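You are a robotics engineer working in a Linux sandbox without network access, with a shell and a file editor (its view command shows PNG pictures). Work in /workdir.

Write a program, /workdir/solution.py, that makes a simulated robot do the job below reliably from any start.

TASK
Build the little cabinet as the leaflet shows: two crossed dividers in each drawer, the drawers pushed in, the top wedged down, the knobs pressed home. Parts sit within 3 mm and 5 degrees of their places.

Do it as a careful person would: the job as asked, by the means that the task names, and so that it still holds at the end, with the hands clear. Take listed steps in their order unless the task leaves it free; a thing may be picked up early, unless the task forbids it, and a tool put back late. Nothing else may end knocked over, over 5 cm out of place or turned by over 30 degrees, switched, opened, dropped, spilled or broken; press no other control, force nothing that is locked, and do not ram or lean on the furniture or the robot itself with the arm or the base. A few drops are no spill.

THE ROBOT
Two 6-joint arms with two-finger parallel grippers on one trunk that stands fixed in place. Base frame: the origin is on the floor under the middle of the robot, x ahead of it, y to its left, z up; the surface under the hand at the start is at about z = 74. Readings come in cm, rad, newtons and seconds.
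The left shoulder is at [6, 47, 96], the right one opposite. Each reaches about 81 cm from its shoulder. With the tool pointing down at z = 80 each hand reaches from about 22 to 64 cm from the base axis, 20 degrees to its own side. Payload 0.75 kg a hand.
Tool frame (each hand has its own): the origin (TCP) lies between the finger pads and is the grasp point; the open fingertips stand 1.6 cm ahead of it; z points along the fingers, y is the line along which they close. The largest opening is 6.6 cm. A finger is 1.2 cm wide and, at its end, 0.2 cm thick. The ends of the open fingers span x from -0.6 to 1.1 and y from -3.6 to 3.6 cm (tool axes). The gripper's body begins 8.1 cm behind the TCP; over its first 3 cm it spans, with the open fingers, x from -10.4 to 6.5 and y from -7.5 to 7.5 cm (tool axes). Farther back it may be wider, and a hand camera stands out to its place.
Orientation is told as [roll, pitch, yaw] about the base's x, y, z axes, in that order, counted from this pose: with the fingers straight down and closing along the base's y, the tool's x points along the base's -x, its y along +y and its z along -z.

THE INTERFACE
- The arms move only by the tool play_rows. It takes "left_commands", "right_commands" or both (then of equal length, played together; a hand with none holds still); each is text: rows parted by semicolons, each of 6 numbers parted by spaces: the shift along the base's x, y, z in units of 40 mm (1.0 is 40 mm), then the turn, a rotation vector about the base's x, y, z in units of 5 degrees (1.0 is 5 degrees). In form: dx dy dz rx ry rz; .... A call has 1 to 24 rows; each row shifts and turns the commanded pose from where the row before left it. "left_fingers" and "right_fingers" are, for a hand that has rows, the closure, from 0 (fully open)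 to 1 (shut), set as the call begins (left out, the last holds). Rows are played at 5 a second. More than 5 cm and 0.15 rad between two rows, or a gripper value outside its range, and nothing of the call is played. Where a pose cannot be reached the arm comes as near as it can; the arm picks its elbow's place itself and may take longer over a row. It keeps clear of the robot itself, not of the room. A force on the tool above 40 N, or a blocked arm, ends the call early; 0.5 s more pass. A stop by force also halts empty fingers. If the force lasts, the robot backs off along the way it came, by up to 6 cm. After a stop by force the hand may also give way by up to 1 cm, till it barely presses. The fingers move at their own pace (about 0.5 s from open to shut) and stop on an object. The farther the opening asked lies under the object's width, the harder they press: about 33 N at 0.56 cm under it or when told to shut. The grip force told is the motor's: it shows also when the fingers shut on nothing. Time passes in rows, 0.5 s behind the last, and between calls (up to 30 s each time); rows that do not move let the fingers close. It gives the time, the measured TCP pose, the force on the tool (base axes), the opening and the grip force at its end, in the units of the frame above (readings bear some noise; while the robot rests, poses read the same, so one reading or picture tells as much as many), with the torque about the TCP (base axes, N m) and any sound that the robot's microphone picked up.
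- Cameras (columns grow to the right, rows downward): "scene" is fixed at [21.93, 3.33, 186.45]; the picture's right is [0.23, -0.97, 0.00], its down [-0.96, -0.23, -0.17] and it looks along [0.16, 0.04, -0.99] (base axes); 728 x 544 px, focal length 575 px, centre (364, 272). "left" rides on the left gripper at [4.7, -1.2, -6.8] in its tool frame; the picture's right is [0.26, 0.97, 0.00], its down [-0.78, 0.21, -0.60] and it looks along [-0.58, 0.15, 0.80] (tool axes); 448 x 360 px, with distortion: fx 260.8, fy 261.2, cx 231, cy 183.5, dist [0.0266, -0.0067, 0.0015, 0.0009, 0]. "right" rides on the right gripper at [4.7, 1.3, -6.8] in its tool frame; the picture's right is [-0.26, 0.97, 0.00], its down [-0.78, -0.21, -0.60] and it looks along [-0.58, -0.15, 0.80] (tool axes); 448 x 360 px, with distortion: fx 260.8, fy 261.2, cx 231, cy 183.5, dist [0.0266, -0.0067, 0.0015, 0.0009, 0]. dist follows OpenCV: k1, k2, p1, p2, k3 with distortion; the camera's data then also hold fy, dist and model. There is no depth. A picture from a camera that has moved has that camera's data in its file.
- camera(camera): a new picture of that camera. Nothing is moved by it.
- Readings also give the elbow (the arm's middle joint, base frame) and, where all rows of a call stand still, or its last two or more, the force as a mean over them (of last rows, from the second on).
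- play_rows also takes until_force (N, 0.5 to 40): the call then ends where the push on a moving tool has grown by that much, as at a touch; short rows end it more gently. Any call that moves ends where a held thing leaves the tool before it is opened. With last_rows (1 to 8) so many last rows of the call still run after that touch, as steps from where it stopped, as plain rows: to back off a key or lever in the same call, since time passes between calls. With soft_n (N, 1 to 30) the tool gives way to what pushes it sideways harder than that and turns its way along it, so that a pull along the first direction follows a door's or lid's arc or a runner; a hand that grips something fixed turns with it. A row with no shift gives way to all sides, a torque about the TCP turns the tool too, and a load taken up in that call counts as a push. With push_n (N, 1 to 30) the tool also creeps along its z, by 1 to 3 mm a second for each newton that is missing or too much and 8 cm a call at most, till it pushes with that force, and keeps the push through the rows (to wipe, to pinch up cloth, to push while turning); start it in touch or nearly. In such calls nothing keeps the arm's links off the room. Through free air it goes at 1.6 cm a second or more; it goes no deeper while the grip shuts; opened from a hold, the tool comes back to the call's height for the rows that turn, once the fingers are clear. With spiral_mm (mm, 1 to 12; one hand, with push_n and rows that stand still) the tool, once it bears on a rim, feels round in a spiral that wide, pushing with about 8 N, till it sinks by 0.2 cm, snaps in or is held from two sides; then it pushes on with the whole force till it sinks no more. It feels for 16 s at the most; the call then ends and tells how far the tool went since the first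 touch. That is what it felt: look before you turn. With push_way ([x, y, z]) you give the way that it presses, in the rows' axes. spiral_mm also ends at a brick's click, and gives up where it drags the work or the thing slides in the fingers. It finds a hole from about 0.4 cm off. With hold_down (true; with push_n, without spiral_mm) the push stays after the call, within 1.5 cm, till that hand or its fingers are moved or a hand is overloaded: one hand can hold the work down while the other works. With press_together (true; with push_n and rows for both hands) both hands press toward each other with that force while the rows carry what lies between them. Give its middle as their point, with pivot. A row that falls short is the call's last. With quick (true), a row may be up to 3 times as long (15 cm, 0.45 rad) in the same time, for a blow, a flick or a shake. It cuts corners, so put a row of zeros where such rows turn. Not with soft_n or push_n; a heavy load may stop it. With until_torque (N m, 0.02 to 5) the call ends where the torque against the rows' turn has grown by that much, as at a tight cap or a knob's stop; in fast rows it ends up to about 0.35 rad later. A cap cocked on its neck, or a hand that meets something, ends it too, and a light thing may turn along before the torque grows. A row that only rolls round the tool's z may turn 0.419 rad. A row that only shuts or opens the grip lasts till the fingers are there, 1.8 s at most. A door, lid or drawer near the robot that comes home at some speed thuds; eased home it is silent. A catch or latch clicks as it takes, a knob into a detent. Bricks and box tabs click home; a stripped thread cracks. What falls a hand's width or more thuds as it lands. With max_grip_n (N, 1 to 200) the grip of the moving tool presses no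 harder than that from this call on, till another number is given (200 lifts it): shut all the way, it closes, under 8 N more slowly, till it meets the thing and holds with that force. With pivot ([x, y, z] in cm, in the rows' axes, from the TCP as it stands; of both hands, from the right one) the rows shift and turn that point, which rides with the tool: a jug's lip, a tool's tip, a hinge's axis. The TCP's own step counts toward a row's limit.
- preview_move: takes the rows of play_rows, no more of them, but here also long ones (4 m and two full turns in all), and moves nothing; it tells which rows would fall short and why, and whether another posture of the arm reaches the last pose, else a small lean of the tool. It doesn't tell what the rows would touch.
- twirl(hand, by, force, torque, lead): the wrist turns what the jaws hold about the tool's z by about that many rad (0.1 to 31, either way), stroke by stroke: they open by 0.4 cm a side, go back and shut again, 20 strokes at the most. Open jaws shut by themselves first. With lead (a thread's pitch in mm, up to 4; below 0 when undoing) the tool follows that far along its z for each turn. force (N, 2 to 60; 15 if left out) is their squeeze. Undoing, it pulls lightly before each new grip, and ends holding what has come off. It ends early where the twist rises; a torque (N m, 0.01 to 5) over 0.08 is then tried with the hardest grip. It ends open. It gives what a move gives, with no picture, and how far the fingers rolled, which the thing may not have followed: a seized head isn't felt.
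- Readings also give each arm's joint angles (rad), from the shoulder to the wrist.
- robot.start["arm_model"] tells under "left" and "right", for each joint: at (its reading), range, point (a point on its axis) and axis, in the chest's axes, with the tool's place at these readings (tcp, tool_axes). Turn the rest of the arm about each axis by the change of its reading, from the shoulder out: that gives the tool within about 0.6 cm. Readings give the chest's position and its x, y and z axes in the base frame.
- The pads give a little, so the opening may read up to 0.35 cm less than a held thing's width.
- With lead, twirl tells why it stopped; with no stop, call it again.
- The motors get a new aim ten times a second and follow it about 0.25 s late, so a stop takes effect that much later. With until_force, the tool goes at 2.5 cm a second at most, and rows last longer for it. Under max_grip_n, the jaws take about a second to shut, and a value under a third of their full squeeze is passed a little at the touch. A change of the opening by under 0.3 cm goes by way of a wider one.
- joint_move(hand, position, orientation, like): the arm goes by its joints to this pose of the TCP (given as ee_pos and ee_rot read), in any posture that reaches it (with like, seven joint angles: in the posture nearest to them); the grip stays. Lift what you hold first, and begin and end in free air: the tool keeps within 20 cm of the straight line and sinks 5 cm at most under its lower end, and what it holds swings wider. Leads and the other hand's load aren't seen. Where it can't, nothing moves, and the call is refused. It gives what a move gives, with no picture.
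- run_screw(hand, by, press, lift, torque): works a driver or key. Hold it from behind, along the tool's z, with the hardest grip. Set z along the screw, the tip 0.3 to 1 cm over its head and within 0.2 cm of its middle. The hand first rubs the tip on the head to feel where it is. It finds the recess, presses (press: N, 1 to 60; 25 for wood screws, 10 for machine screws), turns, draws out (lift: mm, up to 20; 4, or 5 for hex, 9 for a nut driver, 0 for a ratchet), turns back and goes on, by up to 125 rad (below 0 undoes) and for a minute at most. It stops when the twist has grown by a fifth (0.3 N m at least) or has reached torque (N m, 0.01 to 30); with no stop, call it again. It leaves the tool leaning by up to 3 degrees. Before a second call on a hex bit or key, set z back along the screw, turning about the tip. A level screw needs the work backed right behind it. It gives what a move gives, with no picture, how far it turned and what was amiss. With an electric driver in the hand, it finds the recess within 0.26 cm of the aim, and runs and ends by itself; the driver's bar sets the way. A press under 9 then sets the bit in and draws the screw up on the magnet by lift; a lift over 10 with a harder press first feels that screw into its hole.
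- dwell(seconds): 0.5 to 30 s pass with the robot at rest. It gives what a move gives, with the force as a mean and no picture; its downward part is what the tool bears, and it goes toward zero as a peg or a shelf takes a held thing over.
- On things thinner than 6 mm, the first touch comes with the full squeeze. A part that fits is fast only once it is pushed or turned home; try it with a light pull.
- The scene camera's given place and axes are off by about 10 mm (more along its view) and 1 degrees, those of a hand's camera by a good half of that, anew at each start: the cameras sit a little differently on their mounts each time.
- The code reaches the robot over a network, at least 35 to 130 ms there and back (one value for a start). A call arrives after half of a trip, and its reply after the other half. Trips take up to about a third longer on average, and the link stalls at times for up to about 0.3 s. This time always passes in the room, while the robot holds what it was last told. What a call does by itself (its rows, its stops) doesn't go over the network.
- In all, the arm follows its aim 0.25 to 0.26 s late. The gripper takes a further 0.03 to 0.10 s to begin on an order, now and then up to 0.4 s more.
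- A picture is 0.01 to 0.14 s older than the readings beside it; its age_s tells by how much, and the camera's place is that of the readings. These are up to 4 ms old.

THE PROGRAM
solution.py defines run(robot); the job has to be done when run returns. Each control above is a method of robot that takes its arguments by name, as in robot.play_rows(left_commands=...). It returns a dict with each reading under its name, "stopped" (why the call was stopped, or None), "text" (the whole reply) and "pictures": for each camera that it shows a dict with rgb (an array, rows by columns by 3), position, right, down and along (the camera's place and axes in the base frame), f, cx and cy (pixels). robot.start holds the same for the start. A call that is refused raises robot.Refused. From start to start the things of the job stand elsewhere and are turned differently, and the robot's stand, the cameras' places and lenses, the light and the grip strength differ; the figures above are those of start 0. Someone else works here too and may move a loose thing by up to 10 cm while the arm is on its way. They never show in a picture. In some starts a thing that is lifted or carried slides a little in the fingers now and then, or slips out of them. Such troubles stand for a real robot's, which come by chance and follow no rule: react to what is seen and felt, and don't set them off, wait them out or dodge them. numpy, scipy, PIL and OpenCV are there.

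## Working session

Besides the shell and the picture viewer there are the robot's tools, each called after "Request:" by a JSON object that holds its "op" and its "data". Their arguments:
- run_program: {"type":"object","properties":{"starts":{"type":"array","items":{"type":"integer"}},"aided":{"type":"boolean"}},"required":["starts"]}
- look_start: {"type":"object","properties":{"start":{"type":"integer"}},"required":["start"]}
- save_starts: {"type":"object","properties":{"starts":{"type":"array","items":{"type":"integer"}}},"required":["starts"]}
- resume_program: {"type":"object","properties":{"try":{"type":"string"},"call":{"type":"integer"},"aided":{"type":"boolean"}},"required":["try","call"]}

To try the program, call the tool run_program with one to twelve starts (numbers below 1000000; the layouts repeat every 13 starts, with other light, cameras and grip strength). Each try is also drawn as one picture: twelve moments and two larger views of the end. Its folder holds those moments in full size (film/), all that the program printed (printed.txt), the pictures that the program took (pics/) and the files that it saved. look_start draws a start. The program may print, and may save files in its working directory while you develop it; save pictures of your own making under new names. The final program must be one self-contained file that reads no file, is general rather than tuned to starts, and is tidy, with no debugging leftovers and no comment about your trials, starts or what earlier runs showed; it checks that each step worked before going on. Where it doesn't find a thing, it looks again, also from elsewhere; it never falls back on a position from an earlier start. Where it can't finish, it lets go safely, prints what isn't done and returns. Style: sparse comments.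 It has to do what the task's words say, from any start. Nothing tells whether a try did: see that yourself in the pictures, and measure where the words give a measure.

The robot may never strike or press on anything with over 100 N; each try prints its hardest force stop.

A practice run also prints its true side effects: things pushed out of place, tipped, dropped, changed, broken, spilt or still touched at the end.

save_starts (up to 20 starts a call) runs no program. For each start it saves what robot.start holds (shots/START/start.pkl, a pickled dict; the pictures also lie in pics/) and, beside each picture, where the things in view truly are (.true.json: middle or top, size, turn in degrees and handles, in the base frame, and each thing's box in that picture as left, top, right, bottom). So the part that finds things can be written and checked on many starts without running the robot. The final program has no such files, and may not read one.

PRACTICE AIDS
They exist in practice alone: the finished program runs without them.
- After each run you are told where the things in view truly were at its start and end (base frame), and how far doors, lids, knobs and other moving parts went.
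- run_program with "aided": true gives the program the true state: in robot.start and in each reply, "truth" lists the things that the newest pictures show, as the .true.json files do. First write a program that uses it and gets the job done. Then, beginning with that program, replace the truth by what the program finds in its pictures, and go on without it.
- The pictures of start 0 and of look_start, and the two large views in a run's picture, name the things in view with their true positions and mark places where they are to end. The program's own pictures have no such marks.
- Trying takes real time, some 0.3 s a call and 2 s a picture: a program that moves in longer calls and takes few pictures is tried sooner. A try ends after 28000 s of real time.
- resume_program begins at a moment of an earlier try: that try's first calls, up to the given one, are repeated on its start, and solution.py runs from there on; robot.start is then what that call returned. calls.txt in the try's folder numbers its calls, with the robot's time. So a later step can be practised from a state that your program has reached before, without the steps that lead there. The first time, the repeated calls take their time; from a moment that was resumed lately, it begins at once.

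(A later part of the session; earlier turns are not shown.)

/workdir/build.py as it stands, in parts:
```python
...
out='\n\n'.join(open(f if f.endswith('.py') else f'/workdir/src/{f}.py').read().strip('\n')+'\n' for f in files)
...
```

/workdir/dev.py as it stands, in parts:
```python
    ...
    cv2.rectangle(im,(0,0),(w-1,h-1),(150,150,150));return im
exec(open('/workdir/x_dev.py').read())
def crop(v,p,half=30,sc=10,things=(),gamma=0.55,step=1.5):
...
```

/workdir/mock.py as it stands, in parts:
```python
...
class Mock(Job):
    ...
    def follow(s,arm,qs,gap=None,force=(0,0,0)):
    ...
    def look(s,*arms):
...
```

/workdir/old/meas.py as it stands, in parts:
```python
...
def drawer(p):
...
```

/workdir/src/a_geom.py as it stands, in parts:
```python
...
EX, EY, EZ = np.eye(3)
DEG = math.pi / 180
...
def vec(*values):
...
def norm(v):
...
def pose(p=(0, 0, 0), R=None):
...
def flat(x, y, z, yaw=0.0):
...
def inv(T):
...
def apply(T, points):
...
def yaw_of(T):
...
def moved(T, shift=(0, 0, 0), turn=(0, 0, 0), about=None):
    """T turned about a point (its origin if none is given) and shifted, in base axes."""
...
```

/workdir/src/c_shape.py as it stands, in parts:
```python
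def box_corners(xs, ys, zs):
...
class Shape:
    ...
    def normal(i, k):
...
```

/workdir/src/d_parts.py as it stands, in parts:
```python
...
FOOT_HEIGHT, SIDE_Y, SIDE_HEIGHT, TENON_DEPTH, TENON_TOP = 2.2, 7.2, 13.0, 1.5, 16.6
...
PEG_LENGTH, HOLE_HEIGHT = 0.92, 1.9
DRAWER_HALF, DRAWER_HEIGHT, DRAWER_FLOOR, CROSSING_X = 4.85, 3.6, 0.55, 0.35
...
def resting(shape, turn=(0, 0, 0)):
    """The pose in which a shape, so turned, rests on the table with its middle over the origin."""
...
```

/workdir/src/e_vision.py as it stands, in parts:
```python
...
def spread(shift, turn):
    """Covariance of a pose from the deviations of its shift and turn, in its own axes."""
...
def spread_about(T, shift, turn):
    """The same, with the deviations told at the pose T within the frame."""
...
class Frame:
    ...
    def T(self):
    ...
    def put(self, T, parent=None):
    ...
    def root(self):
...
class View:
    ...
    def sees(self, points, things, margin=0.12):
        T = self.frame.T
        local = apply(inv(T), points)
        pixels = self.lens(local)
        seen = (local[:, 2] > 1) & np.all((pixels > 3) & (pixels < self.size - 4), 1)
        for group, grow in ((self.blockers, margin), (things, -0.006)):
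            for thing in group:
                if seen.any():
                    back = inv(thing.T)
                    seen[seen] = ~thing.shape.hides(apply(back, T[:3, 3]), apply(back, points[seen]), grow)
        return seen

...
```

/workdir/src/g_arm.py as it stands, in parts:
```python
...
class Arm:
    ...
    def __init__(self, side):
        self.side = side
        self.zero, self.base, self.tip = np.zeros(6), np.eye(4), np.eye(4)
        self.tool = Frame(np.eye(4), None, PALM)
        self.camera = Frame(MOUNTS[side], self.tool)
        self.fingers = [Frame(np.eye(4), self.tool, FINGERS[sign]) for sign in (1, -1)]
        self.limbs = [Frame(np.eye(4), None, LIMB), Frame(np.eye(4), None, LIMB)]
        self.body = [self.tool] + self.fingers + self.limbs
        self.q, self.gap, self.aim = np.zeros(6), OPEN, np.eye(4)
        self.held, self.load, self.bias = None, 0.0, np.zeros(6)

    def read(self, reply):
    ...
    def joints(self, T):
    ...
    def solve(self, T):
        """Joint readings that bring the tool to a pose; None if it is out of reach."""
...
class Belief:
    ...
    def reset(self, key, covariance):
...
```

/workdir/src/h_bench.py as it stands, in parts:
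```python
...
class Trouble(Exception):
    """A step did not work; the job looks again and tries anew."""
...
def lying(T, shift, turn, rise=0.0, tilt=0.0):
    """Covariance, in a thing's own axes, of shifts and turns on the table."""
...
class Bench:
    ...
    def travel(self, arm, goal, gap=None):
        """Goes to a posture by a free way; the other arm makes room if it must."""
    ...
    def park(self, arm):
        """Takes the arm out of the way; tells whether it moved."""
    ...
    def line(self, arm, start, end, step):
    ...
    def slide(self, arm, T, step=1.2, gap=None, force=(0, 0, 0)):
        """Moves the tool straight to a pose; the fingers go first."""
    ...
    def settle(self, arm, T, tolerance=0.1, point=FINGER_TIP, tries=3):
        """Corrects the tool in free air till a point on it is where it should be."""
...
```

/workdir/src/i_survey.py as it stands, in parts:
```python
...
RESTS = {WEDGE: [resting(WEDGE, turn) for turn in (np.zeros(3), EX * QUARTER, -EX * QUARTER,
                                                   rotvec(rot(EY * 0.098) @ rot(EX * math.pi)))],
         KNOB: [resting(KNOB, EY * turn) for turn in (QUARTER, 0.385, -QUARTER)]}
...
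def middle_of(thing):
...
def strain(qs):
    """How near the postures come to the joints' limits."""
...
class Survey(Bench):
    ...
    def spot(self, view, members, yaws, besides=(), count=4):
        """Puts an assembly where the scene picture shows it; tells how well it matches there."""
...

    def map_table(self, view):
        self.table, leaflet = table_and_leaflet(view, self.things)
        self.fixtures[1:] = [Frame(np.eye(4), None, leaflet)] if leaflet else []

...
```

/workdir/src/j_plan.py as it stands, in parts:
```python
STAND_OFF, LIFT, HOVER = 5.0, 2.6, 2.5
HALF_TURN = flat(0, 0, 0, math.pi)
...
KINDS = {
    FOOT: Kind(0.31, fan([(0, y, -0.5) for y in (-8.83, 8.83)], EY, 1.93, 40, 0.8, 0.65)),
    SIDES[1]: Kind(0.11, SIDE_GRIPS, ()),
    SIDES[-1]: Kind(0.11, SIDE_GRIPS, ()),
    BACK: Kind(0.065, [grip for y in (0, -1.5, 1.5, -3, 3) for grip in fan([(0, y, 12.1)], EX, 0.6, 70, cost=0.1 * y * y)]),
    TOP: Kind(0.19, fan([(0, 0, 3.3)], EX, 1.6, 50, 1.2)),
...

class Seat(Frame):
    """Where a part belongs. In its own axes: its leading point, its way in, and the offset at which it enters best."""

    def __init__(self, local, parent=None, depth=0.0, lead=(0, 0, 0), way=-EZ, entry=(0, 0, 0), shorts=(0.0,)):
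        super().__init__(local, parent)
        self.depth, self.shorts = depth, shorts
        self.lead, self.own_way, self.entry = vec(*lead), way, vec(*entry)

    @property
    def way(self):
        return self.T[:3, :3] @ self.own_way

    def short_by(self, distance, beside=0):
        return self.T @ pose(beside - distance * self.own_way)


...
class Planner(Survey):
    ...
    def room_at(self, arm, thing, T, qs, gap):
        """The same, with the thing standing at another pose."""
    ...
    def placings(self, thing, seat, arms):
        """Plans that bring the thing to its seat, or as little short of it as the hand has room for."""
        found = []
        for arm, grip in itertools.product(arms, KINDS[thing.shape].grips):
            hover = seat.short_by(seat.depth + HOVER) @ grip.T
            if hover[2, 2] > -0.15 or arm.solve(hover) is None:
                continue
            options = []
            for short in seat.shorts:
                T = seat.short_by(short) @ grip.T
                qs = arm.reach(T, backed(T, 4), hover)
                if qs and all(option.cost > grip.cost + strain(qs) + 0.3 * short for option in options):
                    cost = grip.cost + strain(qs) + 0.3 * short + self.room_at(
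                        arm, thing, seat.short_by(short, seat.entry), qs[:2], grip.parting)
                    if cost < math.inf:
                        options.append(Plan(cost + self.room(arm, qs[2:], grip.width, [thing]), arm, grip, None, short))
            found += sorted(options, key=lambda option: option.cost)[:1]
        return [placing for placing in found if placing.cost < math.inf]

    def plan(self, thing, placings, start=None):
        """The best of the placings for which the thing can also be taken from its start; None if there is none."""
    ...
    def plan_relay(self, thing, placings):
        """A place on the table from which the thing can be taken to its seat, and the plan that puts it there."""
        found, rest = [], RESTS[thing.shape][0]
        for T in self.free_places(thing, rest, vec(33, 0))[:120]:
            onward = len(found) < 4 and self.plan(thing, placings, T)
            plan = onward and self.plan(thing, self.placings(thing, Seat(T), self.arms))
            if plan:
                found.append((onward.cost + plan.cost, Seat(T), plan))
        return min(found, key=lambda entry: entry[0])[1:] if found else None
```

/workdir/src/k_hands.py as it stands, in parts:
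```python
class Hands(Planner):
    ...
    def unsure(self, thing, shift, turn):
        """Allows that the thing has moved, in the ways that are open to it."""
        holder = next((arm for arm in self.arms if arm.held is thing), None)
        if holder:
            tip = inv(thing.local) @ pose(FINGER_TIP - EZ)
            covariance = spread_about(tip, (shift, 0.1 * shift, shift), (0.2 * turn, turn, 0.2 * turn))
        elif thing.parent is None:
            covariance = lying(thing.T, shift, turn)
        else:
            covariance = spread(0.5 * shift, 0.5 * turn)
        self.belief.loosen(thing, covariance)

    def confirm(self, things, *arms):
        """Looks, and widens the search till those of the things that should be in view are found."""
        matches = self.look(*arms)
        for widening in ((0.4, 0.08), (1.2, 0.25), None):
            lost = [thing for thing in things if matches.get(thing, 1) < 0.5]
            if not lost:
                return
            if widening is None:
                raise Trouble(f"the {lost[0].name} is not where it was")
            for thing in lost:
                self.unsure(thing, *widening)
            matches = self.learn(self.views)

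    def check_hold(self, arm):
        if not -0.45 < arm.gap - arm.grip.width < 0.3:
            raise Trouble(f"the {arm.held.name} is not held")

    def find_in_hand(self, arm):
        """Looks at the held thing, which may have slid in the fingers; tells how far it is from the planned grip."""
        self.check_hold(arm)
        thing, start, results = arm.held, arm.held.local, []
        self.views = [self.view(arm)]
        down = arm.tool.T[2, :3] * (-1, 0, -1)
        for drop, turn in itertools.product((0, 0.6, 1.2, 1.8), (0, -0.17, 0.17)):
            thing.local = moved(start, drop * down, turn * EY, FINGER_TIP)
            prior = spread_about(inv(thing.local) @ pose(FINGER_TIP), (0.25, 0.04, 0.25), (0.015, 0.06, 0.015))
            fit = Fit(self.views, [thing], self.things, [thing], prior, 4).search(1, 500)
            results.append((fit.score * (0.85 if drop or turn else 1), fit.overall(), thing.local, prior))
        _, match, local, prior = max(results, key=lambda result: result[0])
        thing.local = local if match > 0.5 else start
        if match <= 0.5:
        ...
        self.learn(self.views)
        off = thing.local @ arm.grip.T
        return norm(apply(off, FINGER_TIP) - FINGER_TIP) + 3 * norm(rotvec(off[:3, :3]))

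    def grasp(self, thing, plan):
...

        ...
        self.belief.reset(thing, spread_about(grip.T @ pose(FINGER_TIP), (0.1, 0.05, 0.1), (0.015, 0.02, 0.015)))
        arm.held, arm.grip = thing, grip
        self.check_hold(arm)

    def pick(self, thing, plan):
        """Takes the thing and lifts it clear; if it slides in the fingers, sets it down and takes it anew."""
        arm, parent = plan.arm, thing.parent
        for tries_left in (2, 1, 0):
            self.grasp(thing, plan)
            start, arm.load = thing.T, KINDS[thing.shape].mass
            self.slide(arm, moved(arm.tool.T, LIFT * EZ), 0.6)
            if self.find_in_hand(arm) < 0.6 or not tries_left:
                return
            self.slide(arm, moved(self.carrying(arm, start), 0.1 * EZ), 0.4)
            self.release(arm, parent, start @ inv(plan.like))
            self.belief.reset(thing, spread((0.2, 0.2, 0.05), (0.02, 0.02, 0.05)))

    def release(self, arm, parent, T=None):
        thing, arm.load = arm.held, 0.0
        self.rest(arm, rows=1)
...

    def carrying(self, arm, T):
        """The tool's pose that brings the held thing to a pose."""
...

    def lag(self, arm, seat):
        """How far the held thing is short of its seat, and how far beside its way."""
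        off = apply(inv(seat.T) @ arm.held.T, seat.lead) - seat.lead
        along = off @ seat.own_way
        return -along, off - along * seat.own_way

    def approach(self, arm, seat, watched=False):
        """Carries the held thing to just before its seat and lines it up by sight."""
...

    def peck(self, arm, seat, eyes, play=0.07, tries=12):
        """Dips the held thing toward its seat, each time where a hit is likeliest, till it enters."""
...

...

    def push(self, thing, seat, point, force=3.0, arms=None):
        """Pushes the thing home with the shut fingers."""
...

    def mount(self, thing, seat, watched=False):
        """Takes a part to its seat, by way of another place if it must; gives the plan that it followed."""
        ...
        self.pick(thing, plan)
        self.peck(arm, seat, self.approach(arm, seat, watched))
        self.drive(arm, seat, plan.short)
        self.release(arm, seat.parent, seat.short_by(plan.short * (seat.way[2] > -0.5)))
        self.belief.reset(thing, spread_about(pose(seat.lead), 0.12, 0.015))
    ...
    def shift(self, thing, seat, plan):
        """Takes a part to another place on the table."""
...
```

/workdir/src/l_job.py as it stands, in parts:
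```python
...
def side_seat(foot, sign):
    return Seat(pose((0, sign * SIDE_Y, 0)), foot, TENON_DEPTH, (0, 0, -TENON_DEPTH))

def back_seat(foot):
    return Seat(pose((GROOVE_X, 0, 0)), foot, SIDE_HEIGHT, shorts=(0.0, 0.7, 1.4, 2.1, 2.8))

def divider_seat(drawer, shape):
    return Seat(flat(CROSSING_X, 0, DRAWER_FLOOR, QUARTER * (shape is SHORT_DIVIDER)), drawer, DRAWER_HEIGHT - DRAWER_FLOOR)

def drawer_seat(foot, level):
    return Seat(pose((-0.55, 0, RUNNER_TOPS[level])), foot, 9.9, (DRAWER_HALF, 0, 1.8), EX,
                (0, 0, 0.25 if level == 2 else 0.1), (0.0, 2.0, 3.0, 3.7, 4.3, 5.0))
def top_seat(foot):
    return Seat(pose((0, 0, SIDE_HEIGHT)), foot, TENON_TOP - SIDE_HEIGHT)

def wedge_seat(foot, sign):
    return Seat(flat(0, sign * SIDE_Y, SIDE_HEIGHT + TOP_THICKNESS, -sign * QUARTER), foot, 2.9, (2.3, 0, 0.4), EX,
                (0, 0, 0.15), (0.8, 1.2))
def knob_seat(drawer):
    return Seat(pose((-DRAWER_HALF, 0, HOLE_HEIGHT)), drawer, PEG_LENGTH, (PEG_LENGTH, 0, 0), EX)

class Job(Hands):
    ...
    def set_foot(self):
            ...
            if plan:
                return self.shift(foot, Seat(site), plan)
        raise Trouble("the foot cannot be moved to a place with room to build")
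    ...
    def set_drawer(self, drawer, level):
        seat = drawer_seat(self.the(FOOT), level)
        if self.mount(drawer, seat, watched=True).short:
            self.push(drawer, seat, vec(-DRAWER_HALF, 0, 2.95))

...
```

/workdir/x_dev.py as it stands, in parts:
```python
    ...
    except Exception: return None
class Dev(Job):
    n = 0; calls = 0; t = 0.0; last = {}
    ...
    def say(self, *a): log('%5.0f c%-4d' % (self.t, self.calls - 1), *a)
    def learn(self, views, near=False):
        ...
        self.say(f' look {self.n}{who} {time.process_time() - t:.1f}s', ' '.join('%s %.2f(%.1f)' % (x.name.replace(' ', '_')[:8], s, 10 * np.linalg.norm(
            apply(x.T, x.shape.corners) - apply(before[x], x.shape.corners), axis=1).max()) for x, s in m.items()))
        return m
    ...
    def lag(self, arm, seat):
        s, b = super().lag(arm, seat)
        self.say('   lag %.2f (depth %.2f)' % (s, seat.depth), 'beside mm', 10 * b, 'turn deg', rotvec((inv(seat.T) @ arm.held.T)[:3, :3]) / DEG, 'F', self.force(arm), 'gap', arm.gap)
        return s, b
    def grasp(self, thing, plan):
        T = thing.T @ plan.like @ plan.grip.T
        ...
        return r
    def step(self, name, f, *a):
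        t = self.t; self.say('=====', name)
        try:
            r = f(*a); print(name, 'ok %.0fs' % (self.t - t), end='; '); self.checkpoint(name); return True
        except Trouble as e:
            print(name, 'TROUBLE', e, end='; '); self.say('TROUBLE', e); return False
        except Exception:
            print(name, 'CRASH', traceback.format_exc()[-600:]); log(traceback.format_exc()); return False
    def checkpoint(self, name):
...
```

```bash
cd /workdir && grep -n "drawer 0\.[0-3]" runs/015_start2/log.txt | head -5 | cut -c1-150; grep -n "=====" runs/015_start2/log.txt | tr '\n' ' ' | tr -s ' '; python3 - <<'EOF'
s=open('src/e_vision.py').read()
s=s.replace("seen = (local[:, 2] > 1) &","seen = (local[:, 2] > 3.3) &")
open('src/e_vision.py','w').write(s)

s=open('src/j_plan.py').read()
a=s.index("class Seat("); b=s.index("    @property\n    def way")
s=s[:a]+'''class Seat(Frame):
    """Where a part belongs. In its own axes: its leading points, its way in, and the offset at which it enters best."""

    def __init__(self, local, parent=None, depth=0.0, leads=((0, 0, 0),), way=-EZ, entry=(0, 0, 0), shorts=(0.0,)):
        super().__init__(local, parent)
        self.depth, self.shorts, self.own_way, self.entry = depth, shorts, way, vec(*entry)
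        self.leads = np.array(leads, float)
        self.lead = self.leads.mean(0)

'''+s[b:]
s=s.replace("""                    cost = grip.cost + strain(qs) + 0.3 * short + self.room_at(
""","""                    cost = grip.cost + strain(qs) + 0.3 * short + max(0, -T[2, 0]) + self.room_at(
""")
open('src/j_plan.py','w').write(s)

s=open('src/l_job.py').read()
s=s.replace("TENON_DEPTH, (0, 0, -TENON_DEPTH))","TENON_DEPTH, box_corners((-3, 3), (0,), (-TENON_DEPTH,)))")
s=s.replace("foot, SIDE_HEIGHT, shorts=","foot, SIDE_HEIGHT, (7 * EY, -7 * EY), shorts=")
s=s.replace("drawer, DRAWER_HEIGHT - DRAWER_FLOOR)","drawer, DRAWER_HEIGHT - DRAWER_FLOOR,\n                (shape.low * EY, shape.high * EY))")
s=s.replace("9.9, (DRAWER_HALF, 0, 1.8), EX,","9.9, box_corners((DRAWER_HALF,), (-6.5, 6.5), (1.8,)), EX,")
s=s.replace("TENON_TOP - SIDE_HEIGHT)","TENON_TOP - SIDE_HEIGHT, (SIDE_Y * EY, -SIDE_Y * EY))")
s=s.replace("2.9, (2.3, 0, 0.4), EX","2.9, [(2.3, 0, 0.4)], EX")
s=s.replace("PEG_LENGTH, (PEG_LENGTH, 0, 0), EX","PEG_LENGTH, [PEG_LENGTH * EX], EX")
open('src/l_job.py','w').write(s)

s=open('src/k_hands.py').read()
a=s.index("    def lag("); b=s.index("    def approach(")
s=s[:a]+'''    def lag(self, arm, seat):
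        """How far the held thing's hindmost leading point is short of its seat, and how far the thing is beside its way."""
        off = apply(inv(seat.T) @ arm.held.T, seat.leads) - seat.leads
        along = off @ seat.own_way
        return -along.min(), off.mean(0) - along.mean() * seat.own_way

'''+s[b:]
a=s.index("    def peck("); b=s.index("    def push(")
s=s[:a]+'''    def review(self, arm, seat, eyes):
        """Looks after a touch, which may have turned the held thing in the fingers or shifted the work."""
        self.check_hold(arm)
        self.unsure(arm.held, 0.06, 0.05)
        self.unsure(seat.root, 0.05, 0.005)
        self.confirm([arm.held], *eyes)

    def peck(self, arm, seat, eyes, play=0.07, tries=8):
        """Dips the held thing toward its seat, each time where a hit is likeliest, till it enters."""
        errors = self.rng.standard_t(3, (300, 3)) * 0.04 * (1 - np.abs(seat.own_way))
        odds, offset = np.ones(len(errors)), np.zeros(3)
        kinship = np.exp(-np.sum((errors[:, None] - errors) ** 2, 2) / (2 * play ** 2))

        def aim(short):
            return self.carrying(arm, seat.short_by(short, seat.entry + offset))
        for _ in range(tries):
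            self.slide(arm, aim(seat.depth + 0.4), 0.5)
            self.settle(arm, aim(seat.depth + 0.4), 0.09, apply(arm.held.local, seat.lead), 2)
            self.follow(arm, self.line(arm, aim(seat.depth + 0.4), aim(seat.depth - 0.7), 0.35))
            self.review(arm, seat, eyes)
            short, beside = self.lag(arm, seat)
            if short < seat.depth - 0.3:
                return
            odds *= 1 - 0.6 * np.all(np.abs(beside - seat.entry - errors) < play, 1)
            offset = errors[np.argmax(kinship @ odds)]
            self.slide(arm, moved(arm.tool.T, -0.6 * seat.way), 0.5)
        raise Trouble(f"the {arm.held.name} does not enter")

    def drive(self, arm, seat, eyes, short=0.0, force=3.0):
        """Pushes the entered thing on along its way in stages, and rocks it where it sticks."""
        left, beside = self.lag(arm, seat)
        offset, stage, stalls = beside.clip(-0.1, 0.1) * (seat.entry == 0) + 0.5 * seat.entry, 1.2, 0

        def aim(distance):
            return self.carrying(arm, seat.short_by(max(distance, short - 0.15), offset))
        while left > short + (0.25 if stalls > 2 else 0.12):
            if stalls > 4:
                raise Trouble(f"the {arm.held.name} sticks")
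            if stalls:
                point = apply(arm.held.T, seat.lead)
                self.follow(arm, [arm.joints(moved(aim(left - 0.15 * k), self.rng.normal(0, 0.08, 3),
                                                   self.rng.normal(0, 0.01, 3), point)) for k in range(6)],
                            force=seat.way * force * stalls / 2)
            else:
                self.slide(arm, aim(left - stage), 0.5)
            wanted = min(left - short, 0.75 if stalls else stage)
            self.check_hold(arm)
            if stalls or left - self.lag(arm, seat)[0] < wanted - 0.3:
                self.review(arm, seat, eyes)
            before, left = left, self.lag(arm, seat)[0]
            stalls = 0 if before - left > max(0.6 * wanted, 0.2) else stalls + 1
            stage = 1.2 if stalls else 2.0

'''+s[b:]
s=s.replace("""        self.peck(arm, seat, self.approach(arm, seat, watched))
        self.drive(arm, seat, plan.short)
""","""        eyes = self.approach(arm, seat, watched)
        self.peck(arm, seat, eyes)
        self.drive(arm, seat, eyes, plan.short)
""")
a=s.index("    def check_hold("); b=s.index("    def find_in_hand(")
s=s[:a]+'''    def holds(self, arm):
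        return -0.45 < arm.gap - arm.grip.width < 0.3

    def check_hold(self, arm):
        if not self.holds(arm):
            raise Trouble(f"the {arm.held.name} is not held")

'''+s[b:]
a=s.index("    def pick("); b=s.index("    def release(")
s=s[:a]+'''    def pick(self, thing, plan):
        """Takes the thing and lifts it clear; if it slides in the fingers or out of them, takes it anew."""
        arm, parent = plan.arm, thing.parent
        for tries_left in (3, 2, 1, 0):
            self.grasp(thing, plan)
            start, arm.load = thing.T, KINDS[thing.shape].mass
            self.slide(arm, moved(arm.tool.T, LIFT * EZ), 0.6)
            if self.holds(arm) or not tries_left:
                if self.find_in_hand(arm) < 0.6 or not tries_left:
                    return
                self.slide(arm, moved(self.carrying(arm, start), 0.1 * EZ), 0.4)
            self.release(arm, parent, start @ inv(plan.like))
            self.belief.reset(thing, spread((0.2, 0.2, 0.05), (0.02, 0.02, 0.05)))

'''+s[b:]
open('src/k_hands.py','w').write(s)
s=open('x_dev.py').read()
s=s.replace("self.say('TROUBLE', e); return False","self.say('TROUBLE', e, [a.gap for a in self.arms]); return False")
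s=s.replace("""        self.say('   lag""","""        if getattr(self, 'lastlag', None) != (self.calls, self.n): self.say('   lag""")
s=s.replace("        return s, b\n","        self.lastlag = (self.calls, self.n)\n        return s, b\n")
s=s.replace("    def step(","""    def release(self, arm, *a):
        if not self.holds(arm): self.say('SLIPPED OUT', arm.held.name, arm.gap)
        super().release(arm, *a)
    def step(""")
s=s.replace("for x, s in m.items()))","for x, s in m.items() if s < 0.5 or np.abs(x.T - before[x]).max() > 0.035))")
open('x_dev.py','w').write(s)
EOF
timeout 500 python3 mock.py 2 2>&1 | grep -v "cpu [0-9.]* sim" | cut -c1-150
```

```text
16:   76 c31    look 13L 0.3s drawer 0.75(0.2) drawer 0.09(0.1) drawer 0.73(0.1) foot 0.71(0.3)
18:   82 c36    look 14L 0.2s drawer 0.63(0.1) drawer 0.08(0.1) drawer 0.64(0.1) foot 0.81(0.8)
20:   84 c38    look 15L 0.2s drawer 0.84(0.3) drawer 0.05(0.3) drawer 0.64(0.3) foot 0.80(0.2)
22:   92 c45    look 16L 0.5s drawer 0.75(0.4) drawer 0.08(0.4) drawer 0.78(0.4) foot 0.72(0.5)
27:  104 c52    look 18R 0.4s drawer 0.68(0.1) drawer 0.19(0.1) top 0.93(0.0) foot 0.79(0.1) panel_ra 0.99(0.1) left_sid 0.80(0.2) right_si 0.81(0.1)
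1: 0 c0 ===== begin 14: 69 c29 ===== foot 23: 92 c45 ===== sideL 37: 129 c66 ===== sideR 51: 174 c90 ===== back 65: 225 c117 ===== div0l 78: 262 c141 ===== div0s 91: 296 c162 ===== div1l      foot left cost 1.23 lean 0 short 0.0 tip [ 0.   8.8 -1.3] z [ 0.  0. -1.] x [-1.  0.  0.]
     left side right cost 1.43 lean 50 short 0.0 tip [ 0.   0.8 14.3] z [ 0.   0.8 -0.6] x [-0.   0.6  0.8]
     right side right cost 0.58 lean 20 short 0.0 tip [ 0.   0.3 14. ] z [ 0.   0.3 -0.9] x [-0.   0.9  0.3]
     back right cost 3.11 lean 50 short 2.1 tip [ 0.   0.8 11.5] z [ 0.   0.8 -0.6] x [ 0.  -0.6 -0.8]
     long divider left cost 0.87 lean 0 short 0.0 tip [0.  1.5 1.4] z [ 0.  0. -1.] x [ 0. -1.  0.]
     short divider left cost 0.80 lean 0 short 0.0 tip [ 0.  -1.8  1.4] z [ 0.  0. -1.] x [-0.  1.  0.]
     long divider left cost 0.76 lean 0 short 0.0 tip [0.  1.5 1.4] z [ 0.  0. -1.] x [ 0. -1.  0.]
     short divider left cost 0.75 lean 0 short 0.0 tip [ 0.  -1.8  1.4] z [ 0.  0. -1.] x [-0.  1.  0.]
     long divider left cost 1.16 lean 0 short 0.0 tip [0.  1.5 1.4] z [ 0.  0. -1.] x [ 0. -1.  0.]
     short divider left cost 1.07 lean 0 short 0.0 tip [0.  1.8 1.4] z [ 0.  0. -1.] x [-0.  1.  0.]
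     drawer left cost 2.01 lean 0 short 5.0 tip [-4.  -1.9  1.6] z [ 0.  0. -1.] x [-0.  1.  0.]
    push drawer left cost 2.05 lean 30 short 0.0 tip [-5.3  0.2  2.7] z [ 0.5  0.  -0.9] x [-0.6  0.7 -0.4]
     drawer left cost 1.19 lean 0 short 2.0 tip [-4.   1.9  1.6] z [ 0.  0. -1.] x [ 0. -1.  0.]
    push drawer left cost 0.89 lean 60 short 0.0 tip [-5.1  0.   2.5] z [ 0.9  0.  -0.5] x [-0.5 -0.  -0.9]
     drawer left cost 0.54 lean 10 short 0.0 tip [-4.   1.7  1.6] z [ 0.  -0.2 -1. ] x [ 0.  -1.   0.2]
     top right cost 0.85 lean 40 short 0.0 tip [0.  0.8 2.4] z [ 0.   0.6 -0.8] x [-0.   0.8  0.6]
     wedge right cost 4.26 lean 27 short 0.0 tip [-1.5  0.   0.5] z [-0.5  0.  -0.9] x [ 0.9  0.  -0.5]
     wedge left cost 3.67 lean 18 short 1.2 tip [-1.5  0.   0.4] z [-0.3  0.  -1. ] x [-1.   0.   0.3]
     wedge left cost 4.52 lean 36 short 0.0 tip [-1.5  0.   0.5] z [-0.6  0.  -0.8] x [-0.8  0.   0.6]
     wedge right cost 1.53 lean 18 short 1.2 tip [-1.5  0.   0.4] z [ 0.3  0.  -1. ] x [ 1.  -0.   0.3]
  !! wedge the right arm finds no free way
2 site [42.  6.] 0 sim 540 cpu 37 foot:l1.2 lefts:r1.4 right:r0.6 back:r3.1 longd:l0.9 short:l0.8 longd:l0.8 short:l0.8 longd:l1.2 short:l1.1 drawe:l2
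```

```bash
cd /workdir && python3 - <<'EOF'
s=open('src/i_survey.py').read()
s=s.replace('''    def map_table(self, view):''','''    def find_again(self, view, root):
        """Searches a scene picture for a large part that has been moved; tells whether it was found."""
        members, before = [root] + [thing for thing in self.things if thing.parent and thing.root is root], root.local
        if self.spot(view, members, yaw_of(before) / DEG + np.arange(-45, 46, 5)) < 0.6 or norm(root.place - before[:3, 3]) > 20:
            root.local = before
            return False
        self.belief.reset(root, lying(root.T, 0.3, 0.03, 0.02, 0.002))
        return True

    def astray(self, matches, limit):
        """The large parts on the table that do not match the pictures."""
        return [thing for thing, share in matches.items() if share < limit and thing.parent is None and thing.shape not in RESTS]

    def check_scene(self):
        """Looks at the whole table and finds anew what has been moved; tells whether all was found."""
        view = self.view()
        found = [self.find_again(view, thing) for thing in self.astray(self.learn([view]), 0.4)]
        if any(found):
            self.learn([view], near=True)
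        return all(found)

    def map_table(self, view):''')
open('src/i_survey.py','w').write(s)

s=open('src/k_hands.py').read()
a=s.index("    def confirm("); b=s.index("    def holds(")
s=s[:a]+'''    def confirm(self, things, *arms):
        """Looks, and widens the search till those of the things that should be in view are found."""
        places = [middle_of(thing) for thing in things]
        matches = self.look(*arms)
        if self.astray(matches, 0.3):
            self.check_scene()
            matches = self.learn(self.views)
        for widening in ((0.4, 0.08), (1.2, 0.25), None):
            lost = [thing for thing in things if matches.get(thing, 1) < 0.5]
            if not lost:
                break
            if widening is None:
                raise Trouble(f"the {lost[0].name} is not where it was")
            for thing in lost:
                self.unsure(thing, *widening)
            matches = self.learn(self.views)
        for thing, place in zip(things, places):
            if thing.parent is None and norm(middle_of(thing) - place) > 1.5:
                raise Trouble(f"the {thing.name} has been moved")

'''+s[b:]
a=s.index("    def mount("); 
s=s[:a]+'''    def insert(self, arm, seat, short=0.0, watched=False):
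        """Brings the held thing into a seat and lets it go."""
        thing, eyes = arm.held, self.approach(arm, seat, watched)
        try:
            self.peck(arm, seat, eyes)
            self.drive(arm, seat, eyes, short)
        except Trouble:
            if self.holds(arm):
                self.slide(arm, moved(arm.tool.T, (self.lag(arm, seat)[0] - seat.depth - 1) * seat.way), 0.5)
            raise
        self.release(arm, seat.parent, seat.short_by(short * (seat.way[2] > -0.5)))
        self.belief.reset(thing, spread_about(pose(seat.lead), 0.12, 0.015))
        self.confirm([thing], arm)

    def lay_down(self, arm, T):
        """Sets the held thing on the table."""
        thing, seat = arm.held, Seat(T)
        self.travel(arm, arm.solve(self.carrying(arm, seat.short_by(HOVER))))
        self.find_in_hand(arm)
        self.slide(arm, self.carrying(arm, seat.short_by(0.4)), 0.5)
        self.settle(arm, self.carrying(arm, seat.short_by(0.4)), 0.2)
        self.slide(arm, self.carrying(arm, seat.short_by(-0.2)), 0.25)
        self.release(arm, None, moved(seat.T, (thing.place - seat.place) * (1, 1, 0)))
        self.belief.reset(thing, lying(thing.T, 0.3, 0.05, 0.02, 0.002))
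        self.confirm([thing], arm)

    def put_back(self, arm):
        if arm.home.parent is None:
            self.lay_down(arm, arm.home.T)
        else:
            self.insert(arm, arm.home)

    def holder(self, thing):
        return next((arm for arm in self.arms if arm.held is thing), None)

    def mount(self, thing, seat, watched=False):
        """Takes a part to its seat, by way of another place if it must."""
        if not self.holder(thing):
            placings = self.placings(thing, seat, self.arms)
            plan = self.plan(thing, placings)
            relay = plan is None and self.plan_relay(thing, placings)
            if relay:
                self.pick(thing, relay[1])
                self.lay_down(relay[1].arm, relay[0])
                plan = self.plan(thing, placings)
            if plan is None:
                raise Trouble(f"no grip brings the {thing.name} to its place")
            self.pick(thing, plan)
        arm = self.holder(thing)
        self.insert(arm, seat, arm.plan.short, watched)

    def lose(self, arm):
        """Notes that the held thing has slipped out."""
        thing, arm.held, arm.load = arm.held, None, 0.0
        if thing.shape in RESTS:
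            self.things.remove(thing)
        else:
            thing.put(flat(*middle_of(thing)[:2], 0, yaw_of(thing.T)) @ resting(thing.shape))
            self.belief.reset(thing, lying(thing.T, 1, 0.2, 0.02, 0.002))

    def recover(self, afresh):
        """Gets a clear view after a trouble; to begin afresh, the hands put back what they hold."""
        for arm in self.arms:
            if arm.held and not self.holds(arm):
                self.lose(arm)
            if arm.held and afresh:
                self.put_back(arm)
        for arm in self.arms:
            if not arm.held:
                self.park(arm)
        if not self.check_scene():
            for arm in self.arms:
                self.park(arm)

    def attempt(self, step, *arguments):
        """Does a step; after a trouble it looks again and tries anew."""
        for count in range(6):
            try:
                if count:
                    self.recover(count % 2 == 0)
                self.check_scene()
                return step(*arguments)
            except Trouble as trouble:
                last = trouble
        raise last
'''
s=s.replace("""        holder = next((arm for arm in self.arms if arm.held is thing), None)
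        if holder:
""","""        if self.holder(thing):
""")
s=s.replace("arm.held, arm.grip = thing, grip","arm.held, arm.plan = thing, plan")
s=s.replace("arm.grip.","arm.plan.grip.")
s=s.replace("""            start, arm.load = thing.T, KINDS[thing.shape].mass
""","""            start, arm.load = thing.T, KINDS[thing.shape].mass
            arm.home = Seat(start) if parent is None else Seat(inv(parent.T) @ start, parent, RACK_DEPTH, [thing.shape.low * EZ])
""")
open('src/k_hands.py','w').write(s)

s=open('src/j_plan.py').read()
s=s.replace("STAND_OFF, LIFT, HOVER = 5.0, 2.6, 2.5","STAND_OFF, LIFT, HOVER, RACK_DEPTH = 5.0, 2.6, 2.5, 1.5")
s=s.replace("""        found, rest = [], RESTS[thing.shape][0]
""","""        if thing.parent is not None:
            return None
        found, rest = [], RESTS[thing.shape][0] if thing.shape in RESTS else resting(thing.shape)
""")
s=s.replace("found.append((onward.cost + plan.cost, Seat(T), plan))","found.append((onward.cost + plan.cost, T, plan))")
open('src/j_plan.py','w').write(s)
s=open('src/g_arm.py').read()
s=s.replace("self.held, self.load, self.bias = None, 0.0, np.zeros(6)","self.held, self.plan, self.home, self.load, self.bias = None, None, None, 0.0, np.zeros(6)")
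open('src/g_arm.py','w').write(s)
s=open('src/l_job.py').read()
s=s.replace("""                return self.shift(foot, Seat(site), plan)""","""                self.pick(foot, plan)
                return self.lay_down(plan.arm, site)""")
s=s.replace("""        if self.mount(drawer, seat, watched=True).short:
""","""        if drawer.parent is None or self.holder(drawer):
            self.mount(drawer, seat, watched=True)
        if norm(drawer.place - seat.place) > 0.2:
""")
open('src/l_job.py','w').write(s)
s=open('x_dev.py').read()
s=s.replace("arm.grip.T","arm.plan.grip.T")
s=s.replace("r = f(*a); print(name, 'ok %.0fs' % (self.t - t), end='; ')","r = f(*a) if name == 'begin' else self.attempt(f, *a); print(name, '%.0f' % (self.t - t), end='; ')")
s=s.replace("    def step(","""    def recover(self, afresh):
        self.say('RECOVER', afresh, self.why, [a.gap for a in self.arms]); print('(%s)' % self.why, end=' ')
        self.nrec += 1
        if self.nrec > self.maxrec: raise RuntimeError('too many')
        super().recover(afresh)
    nrec = 0; maxrec = 4
    @property
    def why(self): return _why[0]
    def step(""")
s=s.replace("class Dev(Job):","""_why = ['']
def _tinit(self, text): _why[0] = text; Exception.__init__(self, text)
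Trouble.__init__ = _tinit
class Dev(Job):""")
s=s.replace("print(name, 'CRASH', traceback.format_exc()[-600:])","print(name, 'CRASH', traceback.format_exc()[-400:] if self.nrec <= self.maxrec else '')")
open('x_dev.py','w').write(s)
EOF
timeout 500 python3 mock.py -q 8 2>&1 | cut -c1-350; echo '{"last":"top"}' > cfg.json; ./mk.sh x_dev.py x3.py
```

```text
8 site [45.  0.] 0 sim 667 cpu 27 foot:l1.8 lefts:r1.0 right:r0.5 back:r2.5 longd:l0.9 short:l0.8 longd:l0.8 short:l0.8 longd:l0.9 short:l0.9 drawe:l2.2 pushd:l1.4 drawe:l1.2 pushd:l0.9 drawe:l0.5 top:r0.7 wedge:r1.9 wedge:l1.5 wedge:r1.5 knob:r1.5 knob:r0.9 knob:r0.6
2161 lines
```

Request:
{"op": "run_program", "data": {"starts": [2,8]}}

```text
start 2: the program ran to its end; ended at 621 s after 408 calls; force stops 0; side effects: none; picture: runs/017_start2/film.png
truly, at the start (base frame, cm): cabinet foot middle [45.1, 6.9, 75.1], turned -82.0 degrees; cabinet side middle [51.3, -7.9, 83.7], turned -90.0 degrees; cabinet side middle [51.3, -14.1, 83.7], turned -90.0 degrees; cabinet back middle [51.3, -19.7, 81.0], turned 0.0 degrees; cabinet top middle [34.2, -15.9, 76.0], turned -87.0 degrees; tusk wedge middle [62.3, -24.1, 74.6], turned 17.0 degrees; tusk wedge middle [62.6, 10.8, 74.6], turned -61.0 degrees; drawer box middle [31.8, 26.3, 75.8], turned -81.0 degrees; long divider middle [30.6, 44.0, 76.1], turned -90.0 degrees; short divider middle [35.0, 44.0, 76.1], turned -90.0 degrees; drawer box middle [44.8, 25.9, 75.8], turned -86.0 degrees; long divider middle [39.6, 44.0, 76.1], turned -90.0 degrees; short divider middle [44.0, 44.0, 76.1], turned -90.0 degrees; drawer box middle [60.5, 27.6, 75.8], turned -91.0 degrees; long divider middle [48.6, 44.0, 76.1], turned -90.0 degrees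; drawer knob middle [51.2, -41.8, 75.5], turned -105.0 degrees
truly, at the end (base frame, cm): cabinet foot middle [42.3, 6.8, 75.1], turned -91.0 degrees; cabinet side middle [42.5, 13.6, 83.7], turned -91.0 degrees; cabinet side middle [42.2, -0.1, 83.7], turned -91.0 degrees; cabinet top middle [42.3, 6.8, 91.2], turned -91.0 degrees; tusk wedge middle [62.3, -24.1, 74.6], turned 17.0 degrees; tusk wedge middle [62.6, 10.8, 74.6], turned -61.0 degrees; drawer box middle [41.9, 6.8, 78.0], turned -91.0 degrees; drawer box middle [41.9, 6.8, 82.6], turned -91.0 degrees; drawer box middle [41.8, 6.7, 87.2], turned -91.0 degrees; long divider middle [42.1, 6.7, 87.3], turned 89.0 degrees; short divider middle [42.2, 6.7, 87.3], turned 179.0 degrees; drawer knob middle [51.2, -41.8, 75.5], turned -105.0 degrees; drawer knob middle [58.7, -33.0, 75.5], turned 81.0 degrees; drawer knob middle [44.1, -23.2, 75.5], turned -163.0 degrees
begin 69; foot 24; sideL 44; sideR 25; back 54; div0l 33; div0s 36; div1l 35; div1s 34; div2l 32; div2s 27; drawer0 52; drawer1 59; drawer2 46; top 53;

start 8: the program ran to its end; ended at 486 s after 367 calls; force stops 0; side effects: cb cross0 is still touched; picture: runs/017_start8/film.png
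truly, at the start (base frame, cm): cabinet foot middle [49.1, 0.2, 75.1], turned 176.0 degrees; cabinet side middle [46.3, -12.9, 83.7], turned -90.0 degrees; cabinet side middle [46.3, -19.1, 83.7], turned -90.0 degrees; cabinet back middle [46.3, -24.7, 81.0], turned 0.0 degrees; cabinet top middle [30.5, -20.1, 76.0], turned -91.0 degrees; tusk wedge middle [40.0, -44.0, 74.6], turned 98.0 degrees; tusk wedge middle [24.2, -45.2, 74.6], turned -65.0 degrees; drawer box middle [26.9, 21.7, 75.8], turned -100.0 degrees; long divider middle [25.6, 39.0, 76.1], turned -90.0 degrees; short divider middle [30.0, 39.0, 76.1], turned -90.0 degrees; drawer box middle [41.1, 22.3, 75.8], turned -98.0 degrees; long divider middle [34.6, 39.0, 76.1], turned -90.0 degrees; short divider middle [39.0, 39.0, 76.1], turned -90.0 degrees; drawer box middle [54.2, 17.5, 75.8], turned -96.0 degrees; long divider middle [43.6, 39.0, 76.1], turned -90.0 degrees; short divider middle [48.0, 39.0, 76.1], turned -90.0 degrees
truly, at the end (base frame, cm): cabinet foot middle [43.8, -0.1, 75.1], turned 90.0 degrees; cabinet side middle [43.9, 6.7, 83.7], turned -90.0 degrees; cabinet side middle [43.7, -7.0, 83.7], turned -91.0 degrees; cabinet back middle [48.5, -0.3, 82.6], turned 89.0 degrees; cabinet top middle [30.5, -20.1, 76.0], turned -91.0 degrees; tusk wedge middle [40.0, -44.0, 74.6], turned 98.0 degrees; tusk wedge middle [24.2, -45.2, 74.6], turned -65.0 degrees; drawer box middle [26.5, 22.5, 75.8], turned -103.0 degrees; long divider middle [26.8, 22.5, 75.9], turned -103.0 degrees; short divider middle [24.6, 24.2, 81.2], turned -10.0 degrees; drawer box middle [41.1, 22.3, 75.8], turned -98.0 degrees; long divider middle [34.6, 39.0, 76.1], turned -90.0 degrees; short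 divider middle [39.0, 39.0, 76.1], turned -90.0 degrees; drawer box middle [54.2, 17.5, 75.8], turned -96.0 degrees; long divider middle [43.6, 39.0, 76.1], turned -90.0 degrees; short divider middle [48.0, 39.0, 76.1], turned -90.0 degrees
begin 64; foot 30; sideL 40; sideR 40; back 55; (the long divider sticks) div0l 73; (the short divider sticks) (the short divider does not enter) (the short divider sticks) (the short divider sticks) div0s CRASH
```

```bash
cd /workdir; sed -n '/===== drawer0/,$p' runs/017_start2/log.txt | grep -v "look .*s $" | cut -c1-170; grep -c "SLID\|SLIPPED" runs/017_*/log.txt
```

```text
  412 c275  ===== drawer0
  412 c276  GRASP drawer left cost 2.03 lean 0 short 5.0 tip [-4.05 -1.9   1.6 ] z [ 0.  0. -1.] x [-0.  1.  0.]
  418 c278   look 93L 0.2s long_div 0.44(0.2) short_di 0.69(0.8)
  424 c282    closed gap 1.52 grip 31.2
  426 c284   look 94L 0.1s drawer 0.72(0.9) long_div 0.78(0.8) short_di 0.76(0.5)
  426 c284     in hand mm [-0.17  0.08  0.14] deg [ 0.18 -0.39 -0.06] gap 1.52 drawer
  431 c286     in hand mm [-0.25  0.14  0.16] deg [ 0.2  -0.35 -0.09] gap 1.52 drawer
  442 c296     lag 9.12 (depth 9.90) beside mm [0.   0.6  0.67] turn deg [-0.18  0.01  0.08] F [-0.8  4.4  0. ] gap 1.52
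  443 c297     lag 7.90 (depth 9.90) beside mm [0.   0.53 0.37] turn deg [-0.22  0.07 -0.08] F [-1.6  3.8 -0.7] gap 1.52
  445 c298     lag 5.88 (depth 9.90) beside mm [ 0.   -0.15  0.01] turn deg [-0.25  0.12 -0.08] F [-3.4  3.5  0.5] gap 1.52
  446 c299     lag 4.78 (depth 9.90) beside mm [ 0.    0.27 -0.08] turn deg [-0.27  0.15 -0.08] F [-1.5  3.6 -0.7] gap 1.52
  450 c303   look 99L 0.2s drawer 0.79(4.4) long_div 0.91(4.3) short_di 0.77(4.0)
  456 c305   look 100L 0.1s left_sid 0.38(0.1)
  464 c310   look 101L 0.1s drawer 0.82(2.2) foot 0.76(1.3) left_sid 0.57(0.7) long_div 0.89(2.1)
  464 c310  ===== drawer1
  464 c311  GRASP drawer left cost 1.20 lean 0 short 2.0 tip [-4.05  1.9   1.6 ] z [ 0.  0. -1.] x [ 0. -1.  0.]
  478 c316    closed gap 1.51 grip 31.0
  479 c318   look 104L 0.4s drawer 0.67(1.7) long_div 0.51(1.6) short_di 0.75(1.1)
  479 c318     in hand mm [0.73 0.16 1.02] deg [ 0.22 -0.43  0.13] gap 1.51 drawer
  488 c321   look 105L 0.1s drawer 0.76(1.6) long_div 0.57(1.4) short_di 0.84(0.8)
  488 c321     in hand mm [0.7  0.24 0.99] deg [-0.12 -0.41  0.05] gap 1.51 drawer
  494 c325   look 107R 0.1s long_div 0.50(0.4)
  498 c331     lag 9.40 (depth 9.90) beside mm [0.   0.2  0.22] turn deg [-0.11  0.15  0.15] F [-2.6  2.9 -0.9] gap 1.51
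  500 c332     lag 8.21 (depth 9.90) beside mm [ 0.   -0.13  0.31] turn deg [-0.29  0.14  0.  ] F [-2.8  3.3  1. ] gap 1.51
  501 c333     lag 6.20 (depth 9.90) beside mm [0.   0.96 0.24] turn deg [-0.21  0.2  -0.06] F [-2.5  2.8 -0.8] gap 1.51
  503 c334     lag 4.17 (depth 9.90) beside mm [0.   0.08 0.04] turn deg [-0.12  0.07 -0.05] F [-2.9  2.5 -0.7] gap 1.51
  504 c335     lag 2.18 (depth 9.90) beside mm [ 0.   -0.67 -0.27] turn deg [ 0.07  0.07 -0.11] F [-3.8  2.8 -0.7] gap 1.51
  505 c336     lag 1.87 (depth 9.90) beside mm [ 0.    0.17 -0.16] turn deg [ 0.06  0.19 -0.11] F [-3.7  4.  -1.9] gap 1.51
  509 c340   look 109L 0.2s drawer 0.85(2.2) long_div 0.87(2.1) short_di 0.84(2.1)
  522 c348   look 111L 0.3s drawer 0.93(1.7) right_si 0.51(0.5)
  522 c348  ===== drawer2
  522 c349  GRASP drawer left cost 0.53 lean 10 short 0.0 tip [-4.05  1.73  1.62] z [ 0.   -0.17 -0.98] x [ 0.   -0.98  0.17]
  532 c352   look 113L 0.2s short_di 0.83(0.6)
  535 c354    closed gap 1.52 grip 30.9
  537 c356   look 114L 0.3s drawer 0.66(1.5) long_div 0.51(1.2)
  537 c356     in hand mm [0.42 0.2  0.52] deg [ 0.05 -0.56  0.38] gap 1.52 drawer
  545 c359   look 115L 0.2s drawer 0.75(1.3) long_div 0.52(1.2)
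  545 c359     in hand mm [0.48 0.24 0.51] deg [-0.06 -0.38  0.35] gap 1.52 drawer
  548 c361   look 116L 0.1s long_div 0.50(0.0)
  555 c369     lag 9.21 (depth 9.90) beside mm [ 0.   -0.28  1.87] turn deg [-0.03 -0.15  0.14] F [-2.4  2.7 -0.6] gap 1.52
  557 c370     lag 7.99 (depth 9.90) beside mm [ 0.   -0.21  0.49] turn deg [-0.06  0.03  0.03] F [-2.6  2.1 -0.6] gap 1.52
  559 c371     lag 5.94 (depth 9.90) beside mm [0.   0.39 0.47] turn deg [-0.23  0.13  0.12] F [-3.1  3.8 -0.8] gap 1.52
  560 c372     lag 3.99 (depth 9.90) beside mm [ 0.   -0.16  0.54] turn deg [ 0.32  0.08 -0.04] F [-3.1  3.1 -1.6] gap 1.52
  562 c373     lag 2.10 (depth 9.90) beside mm [ 0.   -1.24  0.38] turn deg [ 0.22  0.05 -0.15] F [-3.3  2.4 -0.9] gap 1.52
  563 c374     lag 0.18 (depth 9.90) beside mm [ 0.   -1.06  0.14] turn deg [ 0.18  0.14 -0.17] F [-2.3  4.1 -0.8] gap 1.52
  564 c375     lag -0.04 (depth 9.90) beside mm [ 0.   -0.34  0.52] turn deg [0.14 0.03 0.08] F [-2.9  2.8 -1.1] gap 1.52
  568 c379   look 119L 0.2s drawer 0.79(0.9) long_div 0.78(0.7) short_di 0.85(0.7)
  568 c379  ===== top
  568 c380  GRASP top right cost 0.88 lean 40 short 0.0 tip [0.   0.77 2.38] z [ 0.    0.64 -0.77] x [-0.    0.77  0.64]
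  582 c385    closed gap 1.55 grip 31.0
  583 c387     in hand mm [-1.02  0.01  0.16] deg [ 0.13 -0.44  0.04] gap 1.55 top
  598 c391     in hand mm [-1.15 -0.03  0.2 ] deg [ 0.14 -0.36 -0.06] gap 1.55 top
  609 c396   look 125L 0.1s right_si 0.76(0.4)
  613 c402   look 126LR 0.9s long_div 0.50(0.3) short_di 0.40(0.3)
  613 c402     lag 2.67 (depth 3.60) beside mm [-0.   -0.52  0.  ] turn deg [-0.33  0.17 -0.09] F [-0.2 -1.3 -1.7] gap 1.55
  615 c403     lag 1.66 (depth 3.60) beside mm [-0.35 -0.39  0.  ] turn deg [-0.07  0.1  -0.19] F [0.3 0.6 0.5] gap 1.55
  617 c404     lag 0.04 (depth 3.60) beside mm [-0.09  0.03  0.  ] turn deg [ 0.    0.   -0.22] F [-0.6  0.5  0.7] gap 1.55
runs/017_start2/log.txt:1
runs/017_start8/log.txt:5
```

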